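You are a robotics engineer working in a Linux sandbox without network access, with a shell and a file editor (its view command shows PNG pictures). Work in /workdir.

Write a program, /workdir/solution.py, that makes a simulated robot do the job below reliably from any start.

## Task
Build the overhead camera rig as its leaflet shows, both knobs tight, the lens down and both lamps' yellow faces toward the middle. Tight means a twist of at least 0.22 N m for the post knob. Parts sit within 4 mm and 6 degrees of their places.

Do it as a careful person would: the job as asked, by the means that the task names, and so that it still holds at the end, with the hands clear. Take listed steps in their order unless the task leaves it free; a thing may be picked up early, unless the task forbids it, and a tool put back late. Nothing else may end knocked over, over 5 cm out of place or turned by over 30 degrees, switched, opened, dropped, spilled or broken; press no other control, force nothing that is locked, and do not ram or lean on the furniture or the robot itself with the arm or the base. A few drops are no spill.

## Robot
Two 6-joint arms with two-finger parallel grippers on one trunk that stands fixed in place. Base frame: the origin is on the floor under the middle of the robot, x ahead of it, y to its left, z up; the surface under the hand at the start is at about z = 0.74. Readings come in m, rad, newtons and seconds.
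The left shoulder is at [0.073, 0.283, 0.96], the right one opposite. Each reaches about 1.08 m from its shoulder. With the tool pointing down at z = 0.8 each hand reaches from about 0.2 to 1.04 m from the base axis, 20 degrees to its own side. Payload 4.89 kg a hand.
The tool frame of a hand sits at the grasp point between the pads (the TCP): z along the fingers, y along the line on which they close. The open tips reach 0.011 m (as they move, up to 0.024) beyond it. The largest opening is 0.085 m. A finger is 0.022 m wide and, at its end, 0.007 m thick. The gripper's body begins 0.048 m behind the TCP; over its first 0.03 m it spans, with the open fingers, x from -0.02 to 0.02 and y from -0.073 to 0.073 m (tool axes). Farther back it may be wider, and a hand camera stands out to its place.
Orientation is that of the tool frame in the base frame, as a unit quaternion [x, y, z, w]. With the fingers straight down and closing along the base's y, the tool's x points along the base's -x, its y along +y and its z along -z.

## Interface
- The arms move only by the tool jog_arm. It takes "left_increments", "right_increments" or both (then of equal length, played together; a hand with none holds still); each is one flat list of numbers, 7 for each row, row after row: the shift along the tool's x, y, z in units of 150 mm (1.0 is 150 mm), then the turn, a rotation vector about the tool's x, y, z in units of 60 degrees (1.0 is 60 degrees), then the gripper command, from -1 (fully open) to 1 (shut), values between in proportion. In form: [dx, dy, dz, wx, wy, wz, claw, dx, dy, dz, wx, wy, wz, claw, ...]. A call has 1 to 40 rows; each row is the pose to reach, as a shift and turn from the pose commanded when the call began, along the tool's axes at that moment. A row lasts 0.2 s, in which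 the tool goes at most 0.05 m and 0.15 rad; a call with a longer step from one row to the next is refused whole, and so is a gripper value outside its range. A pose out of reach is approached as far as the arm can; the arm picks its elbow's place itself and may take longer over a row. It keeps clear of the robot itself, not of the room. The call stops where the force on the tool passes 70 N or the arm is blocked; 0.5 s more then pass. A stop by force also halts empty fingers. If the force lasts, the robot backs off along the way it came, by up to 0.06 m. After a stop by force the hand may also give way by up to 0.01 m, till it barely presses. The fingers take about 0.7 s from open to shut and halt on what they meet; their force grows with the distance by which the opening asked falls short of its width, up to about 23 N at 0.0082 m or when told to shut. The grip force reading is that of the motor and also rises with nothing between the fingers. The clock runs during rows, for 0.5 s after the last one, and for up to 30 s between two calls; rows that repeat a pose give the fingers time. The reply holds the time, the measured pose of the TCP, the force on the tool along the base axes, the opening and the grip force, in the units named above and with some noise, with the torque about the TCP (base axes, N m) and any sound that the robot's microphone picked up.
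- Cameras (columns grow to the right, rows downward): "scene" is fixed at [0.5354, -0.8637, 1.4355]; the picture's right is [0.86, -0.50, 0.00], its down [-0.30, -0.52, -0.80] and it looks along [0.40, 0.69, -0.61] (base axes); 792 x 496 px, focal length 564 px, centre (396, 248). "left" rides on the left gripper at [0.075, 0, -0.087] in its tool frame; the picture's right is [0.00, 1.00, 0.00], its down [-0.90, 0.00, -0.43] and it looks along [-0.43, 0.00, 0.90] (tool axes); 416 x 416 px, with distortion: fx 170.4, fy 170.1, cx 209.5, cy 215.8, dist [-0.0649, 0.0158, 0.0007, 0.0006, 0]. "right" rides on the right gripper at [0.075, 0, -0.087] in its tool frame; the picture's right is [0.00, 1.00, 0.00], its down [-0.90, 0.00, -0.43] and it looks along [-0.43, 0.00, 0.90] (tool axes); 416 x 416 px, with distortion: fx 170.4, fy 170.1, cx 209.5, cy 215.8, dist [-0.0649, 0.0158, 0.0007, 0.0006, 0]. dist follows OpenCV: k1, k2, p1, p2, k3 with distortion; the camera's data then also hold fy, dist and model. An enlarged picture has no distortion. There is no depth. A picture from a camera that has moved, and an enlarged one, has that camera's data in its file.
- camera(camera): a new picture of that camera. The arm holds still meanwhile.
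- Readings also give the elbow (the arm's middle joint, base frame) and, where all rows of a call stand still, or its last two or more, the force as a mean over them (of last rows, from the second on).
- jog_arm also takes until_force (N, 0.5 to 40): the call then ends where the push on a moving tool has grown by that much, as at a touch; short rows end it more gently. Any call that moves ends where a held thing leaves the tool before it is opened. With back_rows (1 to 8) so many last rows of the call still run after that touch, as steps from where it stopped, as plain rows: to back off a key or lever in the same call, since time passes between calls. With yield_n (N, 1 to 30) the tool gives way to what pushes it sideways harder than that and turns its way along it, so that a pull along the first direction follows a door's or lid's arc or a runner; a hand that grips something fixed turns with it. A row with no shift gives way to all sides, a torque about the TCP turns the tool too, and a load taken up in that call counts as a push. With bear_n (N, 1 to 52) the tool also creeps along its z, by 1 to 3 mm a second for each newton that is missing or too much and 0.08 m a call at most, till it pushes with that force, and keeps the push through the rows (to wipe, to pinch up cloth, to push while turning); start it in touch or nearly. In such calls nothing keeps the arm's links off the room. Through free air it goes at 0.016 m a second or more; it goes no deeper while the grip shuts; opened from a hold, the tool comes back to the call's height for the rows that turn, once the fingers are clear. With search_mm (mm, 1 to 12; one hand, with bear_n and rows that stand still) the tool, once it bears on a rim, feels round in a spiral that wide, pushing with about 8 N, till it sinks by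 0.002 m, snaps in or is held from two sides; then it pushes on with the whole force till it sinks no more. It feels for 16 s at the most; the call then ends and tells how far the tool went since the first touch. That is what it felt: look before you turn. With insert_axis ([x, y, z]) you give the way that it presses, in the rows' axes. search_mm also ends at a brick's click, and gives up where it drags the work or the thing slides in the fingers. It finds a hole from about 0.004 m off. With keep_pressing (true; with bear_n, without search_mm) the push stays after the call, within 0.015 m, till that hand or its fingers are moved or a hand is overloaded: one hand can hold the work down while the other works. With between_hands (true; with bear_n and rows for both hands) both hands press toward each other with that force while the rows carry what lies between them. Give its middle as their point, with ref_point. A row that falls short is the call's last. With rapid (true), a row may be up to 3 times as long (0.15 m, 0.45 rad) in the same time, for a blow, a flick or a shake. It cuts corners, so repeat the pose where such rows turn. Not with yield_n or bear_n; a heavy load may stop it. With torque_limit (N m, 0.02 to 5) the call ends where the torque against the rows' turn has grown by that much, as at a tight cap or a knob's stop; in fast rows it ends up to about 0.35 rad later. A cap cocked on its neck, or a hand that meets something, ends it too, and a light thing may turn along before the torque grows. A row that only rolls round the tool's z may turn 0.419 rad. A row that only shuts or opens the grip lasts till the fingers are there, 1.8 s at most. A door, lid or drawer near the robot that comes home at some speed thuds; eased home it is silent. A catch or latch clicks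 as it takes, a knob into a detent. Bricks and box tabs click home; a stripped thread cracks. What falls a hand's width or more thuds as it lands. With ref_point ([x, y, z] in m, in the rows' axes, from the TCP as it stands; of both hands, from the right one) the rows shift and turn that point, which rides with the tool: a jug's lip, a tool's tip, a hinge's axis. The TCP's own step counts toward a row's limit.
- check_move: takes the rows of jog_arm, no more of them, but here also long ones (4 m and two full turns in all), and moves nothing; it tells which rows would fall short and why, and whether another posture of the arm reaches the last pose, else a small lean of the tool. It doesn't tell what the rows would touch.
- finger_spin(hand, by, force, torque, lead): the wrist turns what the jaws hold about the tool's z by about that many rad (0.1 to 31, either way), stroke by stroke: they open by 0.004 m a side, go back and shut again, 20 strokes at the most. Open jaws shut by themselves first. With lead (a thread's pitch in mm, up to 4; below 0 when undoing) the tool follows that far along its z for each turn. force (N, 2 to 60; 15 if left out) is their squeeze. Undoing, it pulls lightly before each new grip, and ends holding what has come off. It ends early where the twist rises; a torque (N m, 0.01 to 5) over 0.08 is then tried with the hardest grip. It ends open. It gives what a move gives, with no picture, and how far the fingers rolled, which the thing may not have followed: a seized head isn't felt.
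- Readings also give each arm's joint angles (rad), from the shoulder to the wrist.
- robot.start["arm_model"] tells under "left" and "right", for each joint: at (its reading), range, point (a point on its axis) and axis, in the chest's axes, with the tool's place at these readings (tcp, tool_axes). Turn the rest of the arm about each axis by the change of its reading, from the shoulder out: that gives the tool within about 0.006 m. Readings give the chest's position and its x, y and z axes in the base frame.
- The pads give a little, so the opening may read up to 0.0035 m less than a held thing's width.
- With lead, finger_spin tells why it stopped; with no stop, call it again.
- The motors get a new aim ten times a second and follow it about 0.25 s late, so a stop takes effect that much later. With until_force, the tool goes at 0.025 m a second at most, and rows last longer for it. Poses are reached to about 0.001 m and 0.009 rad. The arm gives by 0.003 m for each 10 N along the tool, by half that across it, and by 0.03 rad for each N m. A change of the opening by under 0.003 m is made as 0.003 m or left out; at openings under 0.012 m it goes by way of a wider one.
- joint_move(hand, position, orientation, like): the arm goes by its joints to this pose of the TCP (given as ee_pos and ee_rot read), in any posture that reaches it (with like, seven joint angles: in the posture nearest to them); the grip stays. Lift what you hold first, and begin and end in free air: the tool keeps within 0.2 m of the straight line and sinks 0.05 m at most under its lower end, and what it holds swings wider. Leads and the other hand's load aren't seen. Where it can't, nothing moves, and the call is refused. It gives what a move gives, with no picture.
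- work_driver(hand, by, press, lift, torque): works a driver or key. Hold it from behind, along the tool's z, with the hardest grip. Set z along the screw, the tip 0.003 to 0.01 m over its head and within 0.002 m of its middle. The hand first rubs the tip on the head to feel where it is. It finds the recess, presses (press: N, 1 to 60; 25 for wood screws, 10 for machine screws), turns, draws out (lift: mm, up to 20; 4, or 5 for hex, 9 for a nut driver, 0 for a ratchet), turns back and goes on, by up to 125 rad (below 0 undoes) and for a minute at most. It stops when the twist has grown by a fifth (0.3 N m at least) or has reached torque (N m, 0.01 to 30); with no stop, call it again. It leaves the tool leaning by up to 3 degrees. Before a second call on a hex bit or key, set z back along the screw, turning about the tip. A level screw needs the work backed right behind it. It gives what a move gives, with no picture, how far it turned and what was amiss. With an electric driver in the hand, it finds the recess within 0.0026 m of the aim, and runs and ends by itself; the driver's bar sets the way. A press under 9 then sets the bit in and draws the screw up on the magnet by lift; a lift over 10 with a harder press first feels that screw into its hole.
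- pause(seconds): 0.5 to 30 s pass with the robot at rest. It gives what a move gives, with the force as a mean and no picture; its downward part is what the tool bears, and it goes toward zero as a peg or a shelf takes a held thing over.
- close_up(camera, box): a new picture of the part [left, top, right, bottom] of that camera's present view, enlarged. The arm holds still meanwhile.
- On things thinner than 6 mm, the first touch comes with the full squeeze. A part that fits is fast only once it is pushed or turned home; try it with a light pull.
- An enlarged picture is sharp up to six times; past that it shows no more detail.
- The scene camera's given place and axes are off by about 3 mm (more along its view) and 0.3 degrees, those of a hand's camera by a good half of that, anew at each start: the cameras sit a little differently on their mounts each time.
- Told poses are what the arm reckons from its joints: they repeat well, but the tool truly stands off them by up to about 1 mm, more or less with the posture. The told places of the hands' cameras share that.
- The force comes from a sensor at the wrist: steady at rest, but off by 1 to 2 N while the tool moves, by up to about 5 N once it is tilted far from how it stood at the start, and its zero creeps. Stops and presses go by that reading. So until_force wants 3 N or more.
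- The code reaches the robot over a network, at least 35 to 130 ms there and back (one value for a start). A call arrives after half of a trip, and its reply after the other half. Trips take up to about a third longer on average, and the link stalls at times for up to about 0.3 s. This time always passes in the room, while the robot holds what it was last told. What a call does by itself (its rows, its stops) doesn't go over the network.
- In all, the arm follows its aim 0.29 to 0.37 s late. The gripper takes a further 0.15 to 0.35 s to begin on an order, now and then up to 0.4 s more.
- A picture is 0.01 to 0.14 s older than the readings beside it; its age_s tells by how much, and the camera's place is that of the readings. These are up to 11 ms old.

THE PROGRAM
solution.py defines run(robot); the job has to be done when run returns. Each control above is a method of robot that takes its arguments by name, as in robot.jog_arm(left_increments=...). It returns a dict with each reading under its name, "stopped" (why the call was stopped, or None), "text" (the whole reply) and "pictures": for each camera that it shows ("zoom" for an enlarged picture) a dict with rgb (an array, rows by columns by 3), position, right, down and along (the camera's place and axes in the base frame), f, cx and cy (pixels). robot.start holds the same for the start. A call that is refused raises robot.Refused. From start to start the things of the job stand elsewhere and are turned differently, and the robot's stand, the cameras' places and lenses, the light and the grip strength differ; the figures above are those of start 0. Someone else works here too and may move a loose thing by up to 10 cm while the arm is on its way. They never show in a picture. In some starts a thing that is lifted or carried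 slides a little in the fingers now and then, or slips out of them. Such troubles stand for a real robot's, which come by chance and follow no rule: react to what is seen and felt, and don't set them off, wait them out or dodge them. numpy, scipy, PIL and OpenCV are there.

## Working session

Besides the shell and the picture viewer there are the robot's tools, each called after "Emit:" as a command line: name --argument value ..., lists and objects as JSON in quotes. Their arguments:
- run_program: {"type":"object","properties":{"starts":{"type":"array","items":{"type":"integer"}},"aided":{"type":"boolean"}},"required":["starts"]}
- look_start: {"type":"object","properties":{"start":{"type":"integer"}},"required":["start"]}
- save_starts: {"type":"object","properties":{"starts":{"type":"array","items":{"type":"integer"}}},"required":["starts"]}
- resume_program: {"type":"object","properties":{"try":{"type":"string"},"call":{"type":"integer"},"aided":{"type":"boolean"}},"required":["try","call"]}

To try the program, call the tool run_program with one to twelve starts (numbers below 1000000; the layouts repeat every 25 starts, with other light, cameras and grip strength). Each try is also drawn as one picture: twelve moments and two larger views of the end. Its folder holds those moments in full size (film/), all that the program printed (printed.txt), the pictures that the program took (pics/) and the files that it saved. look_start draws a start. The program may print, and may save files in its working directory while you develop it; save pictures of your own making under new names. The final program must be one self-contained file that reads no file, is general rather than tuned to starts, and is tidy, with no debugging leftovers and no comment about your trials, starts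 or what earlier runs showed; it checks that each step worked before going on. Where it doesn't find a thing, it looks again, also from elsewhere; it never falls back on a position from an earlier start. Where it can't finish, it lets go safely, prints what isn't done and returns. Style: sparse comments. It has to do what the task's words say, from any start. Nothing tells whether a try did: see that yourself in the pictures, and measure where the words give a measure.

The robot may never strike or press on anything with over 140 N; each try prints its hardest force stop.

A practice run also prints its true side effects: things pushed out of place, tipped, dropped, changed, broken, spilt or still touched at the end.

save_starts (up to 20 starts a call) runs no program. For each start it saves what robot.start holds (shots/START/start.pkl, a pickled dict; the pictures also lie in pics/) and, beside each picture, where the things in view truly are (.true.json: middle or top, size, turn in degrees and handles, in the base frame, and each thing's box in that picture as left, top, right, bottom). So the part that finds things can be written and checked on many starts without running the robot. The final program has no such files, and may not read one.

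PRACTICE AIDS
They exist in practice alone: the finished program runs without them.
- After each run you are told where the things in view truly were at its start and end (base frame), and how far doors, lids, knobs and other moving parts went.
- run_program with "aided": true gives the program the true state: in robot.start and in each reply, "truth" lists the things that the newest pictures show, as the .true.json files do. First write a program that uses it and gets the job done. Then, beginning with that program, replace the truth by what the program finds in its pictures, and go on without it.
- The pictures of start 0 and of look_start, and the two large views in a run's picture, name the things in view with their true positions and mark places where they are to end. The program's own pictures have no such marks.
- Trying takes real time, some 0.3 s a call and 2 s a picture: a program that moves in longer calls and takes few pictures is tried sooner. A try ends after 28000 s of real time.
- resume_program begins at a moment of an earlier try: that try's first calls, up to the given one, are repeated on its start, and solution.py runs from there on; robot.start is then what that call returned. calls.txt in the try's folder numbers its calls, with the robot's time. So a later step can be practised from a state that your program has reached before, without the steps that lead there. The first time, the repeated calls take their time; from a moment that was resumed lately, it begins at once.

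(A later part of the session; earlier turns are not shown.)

```bash
cd /workdir && cat src/70_hands.py
```

```text
# ---------------------------------------------------------------- looking closely, taking and putting

VIEW_OFFSETS = np.array(list(itertools.product((BACK, 0.075), (0, 0.03, 0.07), (0, -0.04, 0.04), (0.028, 0.014, 0))))
SPIN, PITCH, TIGHT = 14.0, 1.25 * MM, 0.45
HOPS = np.vstack([np.zeros((1, 3)), circle(1.7, 0, n=6)[[0, 3, 1, 4, 2, 5]], circle(3.2, 0, n=10)]) * MM
SLIDES = np.vstack([np.zeros((1, 3)), *(circle(radius, 2, n=12) for radius in (8, 16, 28))]) * MM


class Lost(Trouble):
    """A part has to be looked for anew."""

    def __init__(self, part, why="is not where it was"):
        super().__init__(f"the {part.kind.name} {why}")
        self.part = part


def nearest_alike(kind, T, reference):
    copies = T @ kind.symmetries
    return copies[np.sum(copies[:, :3, :3] * reference[:3, :3], axis=(1, 2)).argmax()]


def apart(kind, A, B):
    """How far two poses of a part differ, in place and in angle."""
    A = nearest_alike(kind, A, B)
    angle = angle_between(A[:3, 2], B[:3, 2]) if kind.turns > 4 else norm(rotvec(A[:3, :3].T @ B[:3, :3]))
    return norm(apply(A, kind.middle) - apply(B, kind.middle)), angle


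def sits_right(kind, T, home):
    shift = apply(T, kind.middle) - apply(home, kind.middle)
    return norm(shift[:2]) < 3 * MM and abs(shift[2]) < 4 * MM and apart(kind, T, home)[1] < 5 * DEG


def padded(points, margin):
    return np.vstack([points + margin * d for d in (X, Y, Z, -X, -Y, -Z)])


def outline_of(part):
    corners = part.kind.shape.corners
    return apply(part.T, corners[::1 + len(corners) // 60])


class Hands:
    def __init__(self, robot):
        self.link = Link(robot)
        self.arms = {arm.side: arm for arm in (Arm(self.link, name) for name in HANDS)}
        self.layout = Layout()

    def space(self, arm):
        return Space(arm, self.layout.table, self.layout.besides(arm.load), self.arms[-arm.side])

    def go(self, arm, T):
        stopped = arm.play(Router(self.space(arm), arm.T, T).rows())
        if stopped and arm.load and "left the tool" in stopped:
            self.check_load(arm)
            stopped = arm.play(Router(self.space(arm), arm.T, T).rows())
        if stopped or norm(arm.T[:3, 3] - T[:3, 3]) > 0.01:
            raise Trouble(f"the {arm.name} arm did not arrive ({stopped})")

    def park(self, arm):
        T = pose(DOWN, (0.44, arm.side * 0.6, 1.06))
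        if norm(arm.T[:3, 3] - T[:3, 3]) > 0.02:
            self.go(arm, T)

    def withdraw(self):
        for arm in self.arms.values():
            self.park(arm)

    def engage(self, side, opening):
        """The arm of that side, with the other one out of its way."""
        self.park(self.arms[-side])
        self.arms[side].jaws(opening)
        return self.arms[side]

    def bodies_besides(self, *parts):
        holding = [(hand_shape(round(arm.width / MM)), arm.T) for arm in self.arms.values() if arm.load in parts]
        return [part.body for part in self.layout.parts if part not in parts] + holding

    def stereo(self, arm, tools, part, points, margin):
        """Two enlarged pictures of points on a part, from either side of a spot near one of the tool poses."""
        offsets = np.tile(VIEW_OFFSETS, (len(tools), 1))
        back, rise, along, aside = offsets.T[..., None]
        tools = np.repeat(tools, len(VIEW_OFFSETS), axis=0)
        tools = shifted(tools, Z * rise - tools[:, :3, 2] * back + tools[:, :3, 0] * along)
        pairs = np.stack([shifted(tools, side * tools[:, :3, 1] * aside) for side in SIDES], axis=1)
        costs = 5 * norm((tools @ arm.mount)[:, :3, 3] - points.mean(0)) - 30 * aside[:, 0] + 2 * np.abs(along[:, 0])
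        costs[~self.space(arm).allows(pairs, 0.012).all(1)] = np.inf
        best, bodies = (np.inf, backed(np.stack([tools[0]] * 2), 0)), self.bodies_besides(part)
        for k in np.argsort(costs):
            if costs[k] >= best[0]:
                break
            hidden = 1 - np.mean([arm.sees(T, points, bodies) for T in pairs[k]])
            best = min(best, (costs[k] + 1.5 * hidden + 9 * (hidden > 0.97), pairs[k]), key=lambda option: option[0])
        views = []
        for T in sorted(best[1], key=lambda T: norm(T[:3, 3] - arm.T[:3, 3])):
            self.go(arm, T)
            views.append(arm.look(padded(points, margin), margin=2))
        return views

    def measure_loose(self, arm, part, tool):
        """Measures a loose part anew from close by; tells whether it lay about as thought."""
        views = self.stereo(arm, [tool], part, outline_of(part), 12 * MM)
        level = abs(outline_of(part)[:, 2].min() - TABLE) < 5 * MM and not part.askew
        views = views if level else past_plate(views, self.layout.parts)
        found = fit_resting(part.kind, part.T, views, self.bodies_besides(part), 8 * MM, True, 3 * MM, 1e-4 if level else 0.1)
        seen = max(found, key=lambda other: other.score * (1 if apart(part.kind, other.T, part.T)[1] < 1 else 0.8))
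        T = nearest_alike(part.kind, seen.T, part.T)
        note("  loose", part.kind.name, [round(other.score, 2) for other in found], step(flat(*part.middle), T, part.T))
        if seen.score < 0.2:
            raise Lost(part)
        shift, turn = apart(part.kind, T, part.T)
        self.layout.move(part, T)
        return shift < 7 * MM and turn < 8 * DEG

    def measure_fixed(self, arm, part, tools, site, radius, doubt=False):
        """The pose of a part of the rig as this arm sees it round the site."""
        shape = part.kind.shape
        points = apply(part.T, shape.corners)
        points = points[norm(points - site) < radius]
        views = self.stereo(arm, tools, part, points[::1 + len(points) // 40], 8 * MM)
        tilt = MM / norm(shape.bounds[1] - part.kind.middle)
        frame = pose(None, site)
        turn = np.pi / 5 if part.kind.name == "knob" else 0.0
        fit = fit_edges(shape, part.T, views, frame, [4.5 * MM] * 3 + [0, 0, turn],
                        [3 * MM] * 3 + [tilt, tilt, 2 * tilt + turn], self.bodies_besides(part))
        note("  fixed", part.kind.name, round(fit.score, 2), fit.count, step(frame, fit.T, part.T), fit.sigma[:3] * 1000)
        if doubt:
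            fit.T = right_way_round(part.kind, fit.T, views, self.bodies_besides(part))
        return fit

    def check_load(self, arm):
        """Makes sure that the load is still held, and follows it if it has slid; tells whether it has."""
        part = arm.load
        kind, shape, (rock, spin) = part.kind, part.kind.shape, part.kind.play
        part.T = arm.T @ arm.held
        if not arm.holds:
            raise Trouble(f"the {kind.name} has left the fingers")
        view = arm.look(padded(outline_of(part), 6 * MM), margin=2)
        tool, rig = view.tool, [other.body for other in self.layout.rig]
        T, closing = tool @ arm.gripped, tool[:3, 1]
        across = unit(np.cross(closing, Z))
        frame = pose(np.stack([across, closing, np.cross(across, closing)], axis=1), apply(tool, Z * (tip(arm.width) - 8 * MM)))
        firm = refine_edges(shape, tool @ arm.held, [view], frame, [0.07 * MM] * 3 + [rock / 8, 0.001, spin / 8], rig, T)
        spans, loose = [6 * MM, 0, 6 * MM, 0, 6 * DEG, spin * (spin > 0.1)], [4 * MM, 0.5 * MM, 4 * MM, rock, 0.1, spin]
        sunk = fit_edges(shape, T, [view], frame, [0, *spans[1:]], [0.3 * MM, 0.3 * MM, MM, rock, 0.012, spin], rig)
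        fit = fit_edges(shape, T, [view], frame, spans, loose, rig)
        if fit.score < 0.42:
            view = arm.look(padded(outline_of(Part(kind, T)), 0.035), margin=2)
            wide = fit_edges(shape, shifted(T, -Z * 0.01), [view], frame, [0.028, 0, 0.028, 0, 0.6, 0],
                             [0.03, 0.5 * MM, 0.03, rock, 0.5, spin])
            view = arm.look(padded(outline_of(Part(kind, wide.T)), 6 * MM), margin=2)
            wide = refine_edges(shape, wide.T, [view], frame, loose)
            note("  wide", round(wide.score, 2), wide.count, arm.pinches(shape, wide.T), step(frame, wide.T, T))
            if arm.pinches(shape, wide.T) and wide.count > 0.4 * fit.count and wide.score > fit.score + 0.04:
                fit = wide
        best = max((firm, 1.0), (sunk, 0.84), (fit, 0.75), key=lambda option: option[0].score * option[1])[0]
        slid = best is not firm
        note("  load", "" if not slid else "SUNK" if best is sunk else "SLID", [round(f.score, 2) for f in (firm, sunk, fit)], step(frame, best.T, T), arm.width)
        if max(fit.score, firm.score) < min(0.35, 0.65 * arm.clearest):
            raise Trouble(f"the {kind.name} does not show in the fingers")
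        part.T, arm.held, arm.clearest = best.T, inverse(tool) @ best.T, max(arm.clearest, best.score)
        if slid:
            arm.gripped = arm.held
        return slid

    def close_in(self, arm, part, goal):
        self.go(arm, backed(goal))
        view = arm.look(padded(outline_of(part), 8 * MM))
        last = refine_edges(part.kind.shape, part.T, [view], pose(None, goal[:3, 3]), [MM] * 3 + [0.005] * 3, self.bodies_besides(part))
        note("  last", round(last.score, 2), last.count)
        if last.count > 30 and last.score < 0.2:
            raise Lost(part)
        start = backed(goal, 0.028)
        stopped = arm.glide(start, step=0.005, until_force=8)
        if not stopped:
            arm.settle(start)
            stopped = arm.glide(shifted(arm.T, goal[:3, 3] - arm.T[:3, 3]), step=0.004, until_force=6)
        if stopped:
            arm.glide(backed(goal))
            raise Trouble("the fingers met something")

    def seize(self, arm, part, grip, width):
        self.close_in(arm, part, part.T @ grip)
        arm.grip(max(0.0, width - part.kind.squash * MM))
        note("  grip", arm.name, arm.width, width, untwist(inverse(part.T @ grip) @ arm.T) * 1000)
        if not -0.2 * width - 3 * MM < arm.width - width < 3 * MM:
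            raise Trouble(f"the fingers did not get the {part.kind.name}")
        arm.load, arm.grip_width, arm.clearest = part, arm.width, 0.42
        arm.held = arm.gripped = twist(untwist(inverse(arm.T) @ part.T @ grip) * [1, 0, 1, 0, 1, 0]) @ inverse(grip)

    def take(self, arm, part, carry):
        """Lifts a part; tells if instead it lay so differently that a new plan is needed."""
        grip = inverse(part.T) @ carry.take
        if not self.measure_loose(arm, part, carry.take):
            return False
        self.seize(arm, part, grip, carry.width)
        self.lift(arm)
        self.check_load(arm)
        return True

    def lift(self, arm):
        """Lifts the load, after drawing it out from under any loose part that overhangs it."""
        stops = [share * SLIDES for share in (0, 0.5, 1)] + [SLIDES + Z * share * LIFT for share in (0.3, 0.6, 1)]
        q, spare = solve_joints(arm.side, shifted(np.tile(arm.T, (len(stops), len(SLIDES), 1, 1)), stops))
        gaps = gap_to_parts(*arm_balls(arm.side, q, arm.balls), [part for part in self.layout.loose if part is not arm.load])
        slide = SLIDES[np.argmax(np.minimum(gaps.min(0), 3 * MM) - 0.08 * norm(SLIDES) + np.minimum(spare.min(0) + 6 * MM, 0))]
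        if slide.any():
            note("  DRAWN OUT", slide * 1000, gaps[:, 0] * 1000)
            arm.glide(shifted(arm.T, slide), step=0.003, until_force=8)
        arm.glide(shifted(arm.T, Z * LIFT), step=0.008)

    def hand_over(self, giver, tool, carry):
        """Passes the load to the other hand, with the giver's tool at that pose."""
        part, taker = giver.load, self.arms[carry.side]
        grip = inverse(tool @ giver.gripped) @ carry.take
        self.go(giver, tool)
        self.check_load(giver)
        taker.jaws(carry.take_opening)
        fit = self.measure_fixed(taker, part, [carry.take], part.middle, 0.07)
        if fit.score < 0.2:
            raise Trouble(f"the other hand does not see the {part.kind.name}")
        part.T = nearest_alike(part.kind, fit.T, part.T)
        self.seize(taker, part, grip, carry.width)
        self.let_go(giver, giver.width + SLACKS[1], 2 * BACK)
        self.park(giver)
        self.check_load(taker)

    def way_to_put(self, arm, T, rise, support=None):
        """The cost, the part's pose and the opening for putting the load at a pose with the hold it has."""
        kind, parts = arm.load.kind, self.layout.besides(arm.load)
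        copies = T @ kind.symmetries
        supports = [part for part in parts if support and part.kind is support]
        costs, openings = tool_access(arm.side, copies @ inverse(arm.held), np.full(len(copies), arm.width), rise,
                                      self.layout.table, parts, supports, lenience=1.4 * MM)
        return costs.min(), copies[costs.argmin()], openings[costs.argmin()]

    def bring(self, arm, T, height, support=None):
        """Carries the load to that height over a pose, high at first in case it has slid."""
        for _ in range(5):
            cost, T, opening = self.way_to_put(arm, T, height, support)
            if not np.isfinite(cost):
                break
            tools = np.array([shifted(T, Z * (height + extra)) @ inverse(arm.held) for extra in (0.035, 0.02, 0.008, 0)])
            allowed = self.space(arm).allows(tools, 0.0)
            self.go(arm, tools[allowed.argmax() if allowed.any() else -1])
            if self.check_load(arm):
                continue
            stopped = arm.glide(tools[-1], step=0.005, until_force=6)
            if not self.check_load(arm) and not stopped:
                return T, opening
        raise Trouble(f"the {arm.load.kind.name} cannot be put as it is held")

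    def lower(self, arm, by, force):
        return arm.glide(shifted(arm.T, -Z * by), step=0.0013, hold=0, until_force=force)

    def let_go(self, arm, opening, back=BACK):
        arm.jaws(opening)
        arm.load = None
        arm.glide(backed(arm.T, back), step=0.01)

    def set_down(self, arm, place):
        part = arm.load
        over, opening = self.bring(arm, shifted(place, Z * SAG), 5 * MM)
        self.lower(arm, 16 * MM, 4)
        note("  set down", (arm.T @ arm.held)[2, 3] - place[2, 3], arm.force)
        tool = arm.T
        self.let_go(arm, opening)
        part.T, part.askew = shifted(over, -Z * SAG), False
        self.measure_loose(arm, part, tool)

    def set_aside(self, arm):
        """Lays the load on a free place, whichever way the hold allows."""
        part = arm.load
        arm.glide(shifted(arm.T, Z * (part.kind.depth * MM + HOVER)), step=0.004, until_force=12)
        self.check_load(arm)
        for rest in part.kind.rests:
            for _, place in itertools.islice(self.layout.free_places(part, part.T, self.layout.besides(part), rest), 40):
                if self.way_to_put(arm, shifted(place, Z * SAG), LIFT)[0] < 1.5:
                    return self.set_down(arm, place)
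        raise Trouble(f"there is no place for the {part.kind.name}")

    def drop_off(self, arm):
        """Lowers a load of unknown pose over a free place till it touches, and lets go."""
        part = arm.load
        for _, place in itertools.islice(self.layout.free_places(part, part.T, self.layout.besides(part), part.kind.rests[0]), 40):
            T = pose(arm.T[:3, :3], apply(place, part.kind.middle) * [1, 1, 0] + Z * (TABLE + 0.15))
            if self.space(arm).allows(np.array([T, shifted(T, -Z * 0.06)]), 0.01).all():
                self.go(arm, T)
                break
        for _ in range(4):
            if arm.glide(shifted(arm.T, -Z * 0.06), step=0.002, hold=0, until_force=5):
                break
        self.layout.forget(part)
        self.let_go(arm, min(OPEN, arm.width + SLACKS[0]))

    def push_round(self, part):
        """Turns a part that no grip reaches, push by push, till one does; tells whether it has pushed."""
        for pushes in range(10):
            nudge, before = self.layout.nudge(part), part.T
            if not np.isfinite(nudge.cost):
                break
            note("NUDGE", part.kind.name, round(nudge.cost, 2), nudge.side, nudge.start[:3, 3] * 1000, nudge.start[:3, 2], round(yaw_of(nudge.swing) / DEG))
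            arm = self.engage(nudge.side, 0.0)
            if self.measure_loose(arm, part, nudge.start):
                start, touch, end = part.T @ inverse(before) @ np.array([nudge.start, nudge.touch, nudge.swing @ nudge.touch])
                self.go(arm, backed(start))
                stopped = arm.play([*line(arm.T, start, 0.005), *line(start, touch, 0.003), *line(touch, end, 0.003), end], until_force=6)
                note("  pushed", stopped, arm.force)
                self.layout.move(part, part.T if stopped else end @ inverse(touch) @ part.T)
                arm.glide(backed(arm.T @ inverse(touch) @ start, 0.02), step=0.005)
                self.measure_loose(arm, part, arm.T)
        return pushes > 0

    def hook(self, arm, touch, choice):
        """Hangs a corner of the tilted hood over the lamp's top and swings the rest of it down from there."""
        corners = rectangle(25, 13, 0) * MM
        corner = corners[np.argsort(norm(apply(touch, corners) - shoulder(arm.side)))[choice % 4]]
        out = np.sign(corner)

        def tool(tilt, aside, height):
            swing = pose(rot(np.cross(Z, out * [6.5, 12, 0]) * DEG * tilt), corner + (out * aside + Z * height) * MM)
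            return touch @ swing @ pose(None, -corner) @ inverse(arm.held)
        stops = [shifted(arm.T, Z * 5 * MM), tool(1, 3.3, 5), tool(1, 3.3, -3.3), tool(1, -3, -3.3), tool(0, -3, -4), tool(0, 0, -8)]
        arm.glide(stops[0], step=0.005)
        if arm.play([T for A, B in zip(stops, stops[1:]) for T in [*line(A, B, 0.003), B, B]], until_force=10):
            arm.glide(shifted(arm.T, Z * 0.012), step=0.005)
            arm.glide(stops[0], step=0.005)

    def insert(self, arm, home):
        """Lowers the load into its seat; where it meets the rim, it feels for the hole and tries round about."""
        kind = arm.load.kind
        depth, seated = kind.depth * MM, kind.proud * MM + 2.2 * MM

        def height():
            return (arm.T @ arm.held)[2, 3] - home[2, 3]

        ahead = arm.T[:3, 0] - arm.T[:3, 2] * np.sign(arm.T[2, 0])
        for tried, hop in enumerate(apply(flat(0, 0, 0, np.arctan2(ahead[1], ahead[0])), HOPS)):
            entry = shifted(home, hop + Z * (depth + 5 * MM)) @ inverse(arm.held)
            arm.glide(entry, step=0.005)
            arm.settle(entry, arm.held[:3, 3])
            off = step(home, arm.T @ arm.held, home)
            stopped = self.lower(arm, depth + 11 * MM, 4 if kind.gentle else 7)
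            note("  probe", hop[:2] * 1000, off, "->", round(height() * 1000, 1), bool(stopped))
            if kind.name == "hood" and abs(height() - depth) < 4 * MM:
                self.hook(arm, shifted(home, hop / 2 + Z * (height() + 0.5 * MM)), tried)
                note("  hook", round(height() * 1000, 1))
            begun = seated < height() < depth - 4 * MM
            if kind.feel and (begun or (seated < height() < depth + 3 * MM and not hop.any())):
                arm.play([arm.T] * 2, bear_n=20, search_mm=4, insert_axis=(-arm.T[2, :3]).tolist())
                note("  search", step(home, arm.T @ arm.held, home))
                stopped = None
            elif begun:
                stopped = self.lower(arm, height() + 9 * MM, 7 if kind.gentle else 20)
                note("  push", round(height() * 1000, 1), bool(stopped))
            if not stopped or not arm.holds:
                self.check_load(arm)
            if height() < -4 * MM:
                raise Trouble(f"the {kind.name} did not meet its seat")
            if height() < seated:
                return
            arm.glide(shifted(arm.T, Z * (depth + 5 * MM - height())), step=0.005)
            self.check_load(arm)
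        raise Trouble(f"the {kind.name} does not go into its seat")

    def tighten(self, arm, home, proud):
        """Spins the knob down its stud, with the hand set right over it again after each few turns."""
        top = arm.T[2, 3] - home[2, 3] - proud
        arm.load = None
        for spins in range(1, 8):
            reply = self.link.call("finger_spin", hand=arm.name, by=SPIN, force=15, torque=TIGHT, lead=PITCH / MM)
            arm.claw = 1 - 2 * arm.width / OPEN
            note("  spin", (arm.T[:3, 3] - home[:3, 3]) * 1000, reply["fingers rolled"], reply["stopped"])
            if reply["stopped"]:
                return "torque" in reply["stopped"]
            left = max(0.0, proud - spins * SPIN / (2 * np.pi) * PITCH)
            arm.glide(flat(*(home[:3, 3] + Z * (top + left)), yaw_of(arm.T @ pose(DOWN))) @ pose(DOWN), step=0.004)
        return False
```

```bash
cd /workdir && cat src/80_job.py
```

```text
# ---------------------------------------------------------------- the job

SURVEY_SPOTS = {1: ((0.56, 0.42), (0.79, 0.42), (0.77, 0.12), (0.56, 0.12)),
                -1: ((0.56, -0.48), (0.79, -0.48), (0.77, -0.18), (0.56, -0.18))}
SURVEY_CHANGES = ((0, 0, 0), (-0.03, 0.05, 20), (0.0, -0.05, -20))
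TILES = ((4, 10, 212, 218), (204, 10, 412, 218), (4, 130, 212, 338), (204, 130, 412, 338))
TRIES = 6


class Job(Hands):
    def __init__(self, robot):
        super().__init__(robot)
        self.surveys = 0

    def pictures_of_table(self, side):
        arm, views = self.engage(side, OPEN), []
        dx, dy, turn = SURVEY_CHANGES[self.surveys % len(SURVEY_CHANGES)]
        R = rot(turn * DEG * Z) @ rot(-15 * DEG * Y) @ DOWN
        for x, y in SURVEY_SPOTS[side]:
            self.go(arm, pose(R, np.array([x + dx, y + dy, 1.15]) - R @ arm.mount[:3, 3]))
            if arm.mount is arm.told_mount:
                arm.calibrate()
            views += [arm.picture(box) for box in TILES]
        if arm.wood is None:
            arm.wood = wood_tone(views)
        for view in views:
            view.wood = arm.wood
        return views

    def pictures_round(self, spot):
        spot = np.r_[spot[:2], TABLE + 0.02]
        arm, views = self.engage(min(SIDES, key=lambda side: norm(spot - shoulder(side))), OPEN), []
        for lean in ((0, -40), (30, -15), (0, 15), (-30, -15)):
            R = rot(np.r_[lean, 0] * DEG) @ DOWN
            tools = np.array([pose(R, spot - R @ (arm.mount[:3, 3] + Z * away)) for away in (0.26, 0.32, 0.38)])
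            for T in tools[self.space(arm).allows(tools, 0.025)][:1]:
                self.go(arm, T)
                views.append(arm.look(padded(spot[None], 0.1)))
        return views

    def review(self, views):
        """Follows the base if it has shifted, and forgets loose parts that have gone and a dish knocked off its low ring."""
        layout, ring = self.layout, self.layout.seats[1]
        if len(layout.rig) == 1:
            layout.seats[0].part = None
        for part in layout.loose + [seat.part for seat in layout.seats[:2] if seat.part]:
            best = past_plate(views_of(part.kind, part.T, views), layout.besides(part))
            leeway = (3 * MM, 0.1) if part is ring.part else ()
            seen = fit_resting(part.kind, part.T, best, self.bodies_besides(part), 6 * MM, False, *leeway)[0]
            if part is layout.base:
                note("base seen", round(seen.score, 2), step(part.T, seen.T, part.T))
                if seen.score > 0.3 and apart(part.kind, seen.T, part.T)[0] > 2.5 * MM:
                    layout.move(part, seen.T)
            elif part is ring.part:
                note("dish seen", round(seen.score, 2), (seen.middle - part.middle) * 1000)
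                if seen.score < 0.25 or not sits_right(part.kind, seen.T, part.T):
                    ring.part = None
                    layout.forget(part)
            elif seen.score < 0.3 and not part.askew:
                note("gone", part.kind.name, round(seen.score, 2))
                layout.forget(part)

    def look_at_seats(self, views):
        """Finds missing parts that stand on their seats."""
        layout = self.layout
        for seat in layout.seats[1:]:
            if seat.kind in layout.missing and not seat.part and seat.on.part:
                home = seat.on.part.T @ seat.T
                fit = fit_edges(seat.kind.shape, home, views_of(seat.kind, home, views), home, [5 * MM] * 3 + [0] * 3,
                                [3 * MM, 3 * MM, 6 * MM, 0.03, 0.03, 0.1], self.bodies_besides())
                fill = colour_match(seat.kind, fit.T, views_of(seat.kind, home, views), self.bodies_besides())[0]
                note("at seat", seat.kind.name, round(fit.score, 2), fit.count, round(fill, 2))
                if fit.score > 0.42 and fill > (0.25 if seat.kind.name == "post" else 0.8):
                    layout.parts.append(Part(seat.kind, fit.T, askew=not sits_right(seat.kind, fit.T, home)))
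                    seat.part = None if layout.parts[-1].askew else layout.parts[-1]

    def survey(self):
        layout = self.layout
        views = [view for side in SIDES for view in self.pictures_of_table(side)]
        self.surveys += 1
        again = self.surveys > 1
        if not again:
            layout.table.map_outline(views)
        self.review(views)
        self.look_at_seats(views)
        if layout.missing and again:
            found = detect(views, layout.table, layout.missing, layout.parts, again)
            note("rough", [(part.kind.name, round(part.score, 2), part.middle * 1000, part.T[2, :3]) for part in found])
            sure = [part.kind for part in found if part.score > 0.4]
            spots = [spot for kind, spot in layout.traces.items() if layout.missing.count(kind) > sure.count(kind)]
            for spot in spots + [part.middle for part in found]:
                views += self.pictures_round(spot)
            self.look_at_seats(views)
        if layout.missing:
            found = detect(views, layout.table, layout.missing, layout.parts, again)
            note("found", [(part.kind.name, round(part.score, 2), part.middle * 1000, part.T[2, :3]) for part in found] if again else len(found))
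            layout.parts += found
        layout.table.map_clutter(views, layout.parts)
        if not bases_among(layout.parts):
            raise Trouble("the base is not found")
        layout.seats[0].part = bases_among(layout.parts)[0]

    def way_out(self, part):
        """For a part that cannot be moved: a neighbour to move first, or else the part once it is pushed round."""
        moved, staging = self.layout.clearing(part)
        if not staging.carries and self.push_round(part):
            staging = self.layout.staging(part, self.layout.seat_for(part))
        return moved, staging

    def stage(self, part, staging):
        """Sets a part down at another place on the table, or else a neighbour that is in the way."""
        if not staging.carries:
            part, staging = self.way_out(part)
            note("CLEAR", part.kind.name)
        if not staging.carries:
            raise Lost(part, "cannot be taken as it lies")
        first, last = staging.carries[0], staging.carries[-1]
        arm = self.engage(first.side, first.take_opening)
        if not self.take(arm, part, first):
            return False
        if last is not first:
            note("PASS", part.kind.name)
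            self.hand_over(arm, first.put, last)
        self.set_down(self.arms[last.side], staging.place)
        return True

    def drag(self, goal, hands):
        layout = self.layout
        for slack in np.linspace(1, 2.5, 6):
            shift, turn = apart(layout.base.kind, layout.base.T, goal)
            if shift < 5 * MM * slack and turn < 1.5 * DEG * slack:
                return
            way, holds = layout.drag(goal, hands)
            grips = {self.arms[side]: inverse(way[0]) @ tools[0] for side, (tools, _) in holds.items()}
            self.withdraw()
            for arm, grip in grips.items():
                arm.jaws(holds[arm.side][1].min())
                tool = layout.base.T @ grip
                fit = self.measure_fixed(arm, layout.base, [tool], tool[:3, 3], 0.1)
                if fit.score < 0.25:
                    raise Lost(layout.base)
                self.close_in(arm, layout.base, fit.T @ grip)
                arm.grip()
                if abs(arm.width - 30.8 * MM) > 3 * MM:
                    raise Trouble("the fingers did not get the socket")
            start = layout.base.T
            count = int(max(norm(apply(way[-1], SOCKETS) - apply(start, SOCKETS))) / 0.006) + 1
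            poses = between(start, way[-1], np.minimum(np.arange(1, count + 3) / count, 1))
            stopped = self.link.play({arm: list(poses @ inverse(start) @ arm.T) for arm in grips})
            note("  dragged", stopped, [arm.force for arm in grips])
            layout.move(layout.base, way[-1])
            for arm in grips:
                arm.jaws(holds[arm.side][1].min())
            views = []
            for arm in grips:
                arm.glide(backed(arm.T), step=0.01)
                views.append(arm.look(padded(outline_of(layout.base), 0.01)))
            seen = fit_resting(layout.base.kind, layout.base.T, views, self.bodies_besides(layout.base), 8 * MM, False)[0]
            note("  base", round(seen.score, 2), seen.T[:3, 3] * 1000, yaw_of(seen.T) / DEG)
            if seen.score < 0.22:
                raise Lost(layout.base)
            layout.move(layout.base, seen.T)
        raise Trouble("the base does not come to its place")

    def place_base(self):
        layout, awkward = self.layout, []
        for _ in range(12):
            pulled, layout.lane, blockers = layout.base_way(awkward)
            if not blockers:
                break
            part = blockers[0]
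            staging = layout.staging(part, layout.seat_for(part))
            note("BLOCKER", part.kind.name, staging.cost)
            if staging.carries or part in awkward:
                self.stage(part, staging)
            else:
                awkward.append(part)
        else:
            raise Trouble("the base's way does not come clear")
        self.drag(pulled, 1)
        self.drag(layout.site, 2)
        layout.lane = []
        layout.order_twins()

    def lift_leaners(self):
        """Lays down the parts that lie on others, the highest first, and looks at what they lay on."""
        layout = self.layout
        for _ in range(5):
            for part in sorted((part for part in layout.loose if part.askew), key=lambda part: -part.middle[2]):
                staging = layout.staging(part, layout.seat_for(part))
                note("LEANER", part.kind.name, staging.cost)
                if staging.carries:
                    break
            else:
                return
            if self.stage(part, staging):
                self.survey()

    def fetch_far_parts(self):
        """Brings forward what the rig would shut in."""
        layout = self.layout
        for part in layout.loose:
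            seat = layout.seat_for(part)
            for _ in range(3):
                if not layout.shut_in(part, seat):
                    break
                moved, staging = part, layout.staging(part, seat)
                if not staging.carries:
                    moved, staging = self.way_out(part)
                note("FETCH", moved.kind.name + "?" * (not staging.carries), staging.cost)
                if not staging.carries or (self.stage(moved, staging) and moved is part):
                    break

    def find_seat(self, arm, seat, tool):
        """Where a part has to end, as the arm that brings it sees the place."""
        home = seat.on.part.T @ seat.T
        mouth = home[:3, 3] + Z * seat.kind.depth * MM
        anchors = [(stud.part, apply(stud.part.T, Z * 192 * MM), 0.03) for stud in seat.studs]
        anchors = anchors or [(seat.on.part, mouth, 0.09 if seat.kind.name == "dish" else max(0.04, norm(seat.kind.shape.bounds[1, :2]) + 0.012))]
        found = []
        for part, site, radius in anchors:
            tools = [shifted(tool, (site - mouth) * share) for share in ((0, 0.4, 0.8, 1.2) if seat.studs else (0,))]
            fit = self.measure_fixed(arm, part, tools, site, radius)
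            if fit.score < 0.25:
                raise Trouble(f"the {part.kind.name} is not where it was")
            found.append(apply(fit.T @ inverse(part.T), site))
        along = found[1] - found[0] if seat.studs else (fit.T @ seat.T)[:3, 0]
        return flat(*(np.mean(found, axis=0) - Z * seat.kind.depth * MM), np.arctan2(along[1], along[0]))

    def mount(self, seat, part, carry):
        kind = part.kind
        arm = self.engage(carry.side, carry.take_opening)
        home = self.find_seat(arm, seat, carry.put)
        if not self.take(arm, part, carry):
            return
        turned, opening = self.bring(arm, home, kind.depth * MM + 6 * MM, seat.on.kind)
        self.insert(arm, turned)
        tool = arm.T
        seat.tight = kind.name == "knob" and self.tighten(arm, turned, kind.proud * MM)
        self.let_go(arm, opening)
        part.T, part.askew = home, False
        fit = self.measure_fixed(arm, part, [tool], part.middle, 0.2, doubt=True)
        note("  VERIFY", kind.name, round(fit.score, 2), (apply(fit.T, kind.middle) - part.middle) * 1000, round(apart(kind, fit.T, home)[1] / DEG, 1))
        if fit.score < 0.22:
            raise Lost(part)
        part.T, part.askew = fit.T, not sits_right(kind, fit.T, home)
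        if part.askew:
            raise Trouble(f"the {kind.name} does not sit right")
        seat.part = part

    def retighten(self, seat):
        """Turns a knob that is on its stud already."""
        layout, knob = self.layout, seat.part
        puts = layout.puts(seat, [part for part in layout.rig if part is not knob], layout.loose)
        side = min(SIDES, key=lambda side: puts[side].costs.min())
        best = puts[side].costs.argmin()
        arm, tool = self.engage(side, puts[side].openings[best]), puts[side].tools[best]
        knob.T = self.measure_fixed(arm, knob, [tool], knob.middle, 0.2).T
        self.close_in(arm, knob, shifted(tool, knob.T[:3, 3] - seat.nominal(layout.base.T)[:3, 3]))
        seat.tight = self.tighten(arm, knob.T, 0.0)
        self.let_go(arm, puts[side].openings[best])

    def assemble(self):
        layout = self.layout
        for kind in KINDS.values():
            if kind.name in ("dish", "post") and any(part.kind is kind for part in layout.loose):
                self.fetch_far_parts()
            for _ in range(8):
                undone = [seat for seat in layout.seats if seat.kind is kind and not seat.done]
                if not undone:
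                    break
                if undone[0].part:
                    self.retighten(undone[0])
                    continue
                if not any(part.kind is kind for part in layout.loose):
                    raise Trouble(f"the {kind.name} is not found")
                seat, part, carry = layout.pairing(kind)[0]
                staging = layout.staging(part, seat) if carry.cost > 2 else Staging()
                if np.isfinite(carry.cost) and carry.cost < staging.cost + 1:
                    note("MOUNT", kind.name, round(carry.cost, 2), carry.side, "lean", [round(angle_between(T[:3, 2], -Z) / DEG) for T in (carry.take, carry.put)], "t", self.link.readings["t"])
                    self.mount(seat, part, carry)
                else:
                    note("STAGE", kind.name, staging.cost)
                    self.stage(part, staging)
            else:
                raise Trouble(f"the {kind.name} does not get to its seat")

    def free_hands(self):
        for arm in sorted(self.arms.values(), key=lambda arm: arm.load is not None):
            if arm.load and arm.holds:
                try:
                    self.park(self.arms[-arm.side])
                    self.set_aside(arm)
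                except Trouble as trouble:
                    note("aside failed", trouble)
                    if arm.load and arm.holds:
                        self.drop_off(arm)
            if arm.load:
                self.layout.forget(arm.load)
                arm.load = None
            if arm.shut:
                arm.jaws(min(OPEN, arm.width + SLACKS[1]))
                arm.glide(backed(arm.T), step=0.005, until_force=10)

    def work(self):
        self.free_hands()
        self.survey()
        if self.layout.missing:
            self.survey()
        self.lift_leaners()
        if len(self.layout.rig) < 2:
            self.place_base()
        self.assemble()


def run(robot):
    job, failures = Job(robot), []
    while failures.count(len(job.layout.rig)) < TRIES:
        try:
            job.work()
            break
        except Exception as trouble:
            print("Trouble:", trouble)
            if not isinstance(trouble, Trouble): note(traceback.format_exc()[-900:])
            failures.append(len(job.layout.rig))
            if isinstance(trouble, Lost) and trouble.part not in job.layout.rig[1:]:
                job.layout.forget(trouble.part)
    for last in (job.free_hands, job.withdraw):
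        try:
            last()
        except Trouble as trouble:
            print("Trouble:", trouble)
    undone = [seat.kind.name for seat in job.layout.seats if not seat.done]
    print("Not done: " + ", ".join(undone) if undone else "The rig is built.")
```

```bash
cd /workdir && cat tools_fits.py dev_tail.py; cat exp/round.py; ls exp; ls runs | tail -25; cat par.sh virt.sh
```

```text
"""python tools_fits.py RUNDIR out.png [calls...]  -> sheet of logged fits (call = its last picture; suffix r = raw, p = prior)"""
import sys
from dev_common import *
def load_run(folder):
    D=pickle.load(open(folder+'/fits.pkl','rb'))
    files=sorted(glob.glob(folder+'/pics/*_zoom.png'),key=lambda f:int(f.split('/')[-1].split('_')[0]))
    class Lazy(dict):
        def __missing__(self,n):
            d=D['views'][n]; v=View.__new__(View); v.__dict__.update(d); v.rgb=cv2.imdecode(d['rgb'],1) if 'rgb' in d else cv2.imread(files[d['index']])[...,::-1].copy(); v.labels=None; v.floor=None
            v.blinds=[(hand_shape(round(v.width)),v.tool)]; self[n]=v; return v
    D['view']=Lazy()
    for e in D['fits']:
        e['shape']=KINDS[e['kind']].shape; e['bodies']=[(KINDS[n].shape,U) for n,U in e['others'] if n]
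    return D
def load_layout(state):
    L=Layout(); cells=L.table.cells; L.table.__dict__.update(state['table']); L.table.cells=cells; L.table.gaps=L.table.gaps.astype(float)
    L.parts=[Part(KINDS[n],T,s,a) for n,T,s,a in state['parts']]; seats=[]
    for n,T,k in state['seats']:
        seat=next(s for s in L.seats if s.kind.name==n and norm(s.nominal(np.eye(4))[:3,3]-T[:3,3])<.01); seats.append(seat)
        seat.part=None if k is None else L.parts[k]
    L.seats=seats
    return L
def show(v,e,size=620,raw=False,T=None):
    scale=size/v.size[0]
    im=cv2.resize((255*(v.rgb/255.)**0.7).astype(np.uint8),None,fx=scale,fy=scale,interpolation=cv2.INTER_CUBIC)
    if not raw:
        T=e['fit'] if T is None else T
        P,t=visible_edges(e['shape'],T,v,e['bodies'])
        if len(P):
            uv,n=project_edges(v,T,P,t);o,w=match_edges(v,uv,n,1.0)
            for (a,b),ww in zip((uv+.5)*scale-.5,w): cv2.circle(im,(int(round(a*8)),int(round(b*8))),6,(0,255,0) if ww>.4 else (255,0,255),-1,cv2.LINE_AA,3)
    label=f"{v.number} {e['why']} {e['kind']} {e['score']:.2f}" if e else str(v.number)
    cv2.putText(im,label,(4,16),0,.5,(255,255,255),3);cv2.putText(im,label,(4,16),0,.5,(0,0,0),1)
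    return im
def grid(ims,cols,out):
    h=max(i.shape[0] for i in ims);w=max(i.shape[1] for i in ims)
    S=np.zeros((h*(-(-len(ims)//cols)),w*cols,3),np.uint8)
    for k,i in enumerate(ims): S[k//cols*h:k//cols*h+i.shape[0],k%cols*w:k%cols*w+i.shape[1]]=i
    cv2.imwrite(out,S[...,::-1])
if __name__=='__main__':
    import os
    if os.path.exists(sys.argv[2]): os.remove(sys.argv[2])
    items=[]; runs={}
    for a in sys.argv[3:]:
        folder=sys.argv[1]
        if ':' in a: s,a=a.split(':'); folder+='_start'+s
        D=runs[folder]=runs.get(folder) or load_run(folder)
        c=int(''.join(ch for ch in a if ch.isdigit()))
        es=[e for e in D['fits'] if c-2<=e['call']<=c]
        if not es: print('none',a); continue
        last=max(e['call'] for e in es); e=max((e for e in es if e['call']==last),key=lambda e:e['score'])
        items+=[(D['view'][n],e,'r' in a,e['prior'] if 'p' in a else None) for n in (e['views'][-1:] if 'o' in a else e['views'])]
    size=520 if len(items)<=6 else 400
    grid([show(v,e,size,raw,T) for v,e,raw,T in items],min(len(items),3 if len(items)<=6 else 4),sys.argv[2])


# dev only
import pickle, resource, sys, time, traceback
np.set_printoptions(precision=1, suppress=True, linewidth=200)
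LOG = []
CALLS = [0]
SHOTS = [0]
OUT = open("log.txt", "w")
def note(*a):
    print(f"[{CALLS[0]}]", *[round(float(x), 4) if isinstance(x, float) else x for x in a], file=OUT, flush=True)
def print(*a, _print=print, **k):
    if "file" not in k: note("PRINT", *a)
    _print(*a, **k)
def step(frame, A, B):
    return untwist(inverse(frame) @ A @ inverse(B) @ frame) * 1000
_call = Link.call
def _logged(self, control, **kw):
    r = _call(self, control, **kw)
    CALLS[0] += 1
    low = r["text"].lower()
    if any(w in low for w in ("sound", "click", "thud", "crack", "heard", "microphone")): note("TEXT", [l for l in r["text"].split("\n") if not l.startswith(("left", "right", "chest", "t:"))])
    if r["stopped"] and "until_force" not in kw: note("STOP", control, r["stopped"])
    return r
Link.call = _logged
_picture = Arm.picture
def _pic(self, box):
    v = _picture(self, box); v.number = CALLS[0]; v.width = self.width * 1000; v.index = SHOTS[0]; SHOTS[0] += 1
    return v
Arm.picture = _pic
def _name(shape):
    return next((k.name for k in KINDS.values() if k.shape is shape), None)
VIEWS = {}
def _pack(v):
    if v.number not in VIEWS:
        VIEWS[v.number] = {k: x for k, x in v.__dict__.items() if k not in ("labels", "blinds", "rgb", "floor")}
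    return v.number
_fit = fit_edges
def fit_edges(shape, T, views, frame, spans, sigmas, others=()):
    fit = _fit(shape, T, views, frame, spans, sigmas, others)
    if len(views) <= 2 and _name(shape) and views and views[0].number > CALLS[0] - 8 and sys._getframe(2).f_code.co_name not in ("detect", "survey", "review"):
        LOG.append(dict(call=views[-1].number, kind=_name(shape), prior=T, frame=frame, spans=spans, sigmas=sigmas, fit=fit.T, score=fit.score,
                        others=[(_name(s), U) for s, U in others], why=sys._getframe(1).f_code.co_name, views=[_pack(v) for v in views]))
    return fit
STATES = {}
SURVEYS = []
def _state(job):
    L = job.layout
    return dict(parts=[(p.kind.name, p.T, p.score, p.askew) for p in L.parts], table=dict(L.table.__dict__, cells=None, gaps=L.table.gaps.astype(np.float16)),
                seats=[(s.kind.name, s.nominal(np.eye(4)), L.parts.index(s.part) if s.part in L.parts else None) for s in L.seats],
                arms={k: (a.mount, a.told_mount, a.wood, a.claw) for k, a in job.arms.items()})
def _checkpoint(name):
    inner = getattr(Job, name)
    def outer(self, *a, **k):
        STATES[CALLS[0]] = _state(self)
        return inner(self, *a, **k)
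    setattr(Job, name, outer)
for _n in ("mount", "stage", "survey"): _checkpoint(_n)
_table = Job.pictures_of_table
def _tab(self, *a):
    views = _table(self, *a)
    SURVEYS.append([_pack(v) for v in views])
    return views
Job.pictures_of_table = _tab
_round = Job.pictures_round
def _rnd(self, *a):
    views = _round(self, *a)
    SURVEYS[-1] += [_pack(v) for v in views]
    return views
Job.pictures_round = _rnd
_run = run
def run(robot):
    try:
        _run(robot)
    except BaseException:
        note(traceback.format_exc()[-900:]); print("CRASH")
    finally:
        pickle.dump(dict(fits=LOG, views=VIEWS, states=STATES, surveys=SURVEYS), open("fits.pkl", "wb"))
        note("cpu", time.process_time(), "rss", resource.getrusage(0).ru_maxrss // 1024)
"""round.py RUN call x y z [more...] -> the closest survey pictures of a spot in the survey that follows the call"""
import sys; sys.path.insert(0,'/workdir')
from tools_fits import *
ims=[]
for spec in sys.argv[1:]:
    run,call,spot,n=spec.split(':'); D=load_run('/workdir/runs/'+run); spot=np.array([[float(v) for v in spot.split(',')]])/1000
    a=next(k for k,s in enumerate(D['surveys']) if s[0]>int(call)); vs=[D['view'][n] for n in D['surveys'][a]+D['surveys'][a+1]]
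    best=sorted([v for v in vs if v.inside(v.project(spot),40)[0] and not v.hidden(spot)[0]],key=lambda v:norm(v.eye-spot[0])/v.f[0])[:int(n)]
    ims+=[show(v,None,380,True) for v in best]
grid(ims,4,'/tmp/a.png')
alike.py
cams.py
core0.py
degrade.py
drop.py
e1.py
e2.py
e3.py
e4.py
flip.py
hook.py
landings.py
load_pics.py
mem.py
offset.py
rests.py
round.py
settle.py
slips.py
slips2.py
topple.py
virtual.py
vshow.py
wind.py
036_start115
036_start116
036_start117
036_start118
036_start119
042_start1026
042_start1034
042_start1039
042_start1046
042_start1051
042_start1069
042_start1071
042_start1078
042_start1084
042_start110
043_start210
043_start211
043_start212
043_start213
043_start214
043_start215
043_start216
043_start217
043_start218
043_start219
#!/bin/bash
export OMP_NUM_THREADS=1
python3 $1 0 1 2 3 4 5 > /tmp/a.txt 2>&1 & python3 $1 6 7 8 9 10 11 > /tmp/b.txt 2>&1; wait; cat /tmp/a.txt /tmp/b.txt
#!/bin/bash
# virt.sh A B drops : two seed lists in parallel
cd /workdir; (python3 exp/virtual.py $1 $3 > /tmp/v1.txt 2>&1 & python3 exp/virtual.py $2 $3 > /tmp/v2.txt 2>&1; wait); cat /tmp/v1.txt /tmp/v2.txt | grep -E "${4:-.}" | cut -c1-260 | head -${5:-50}; cat /tmp/v1.txt /tmp/v2.txt | awk '$2=="ok"{a++} $2=="FAIL"{b++} END{print a+0" ok",b+0" failed"}'
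```

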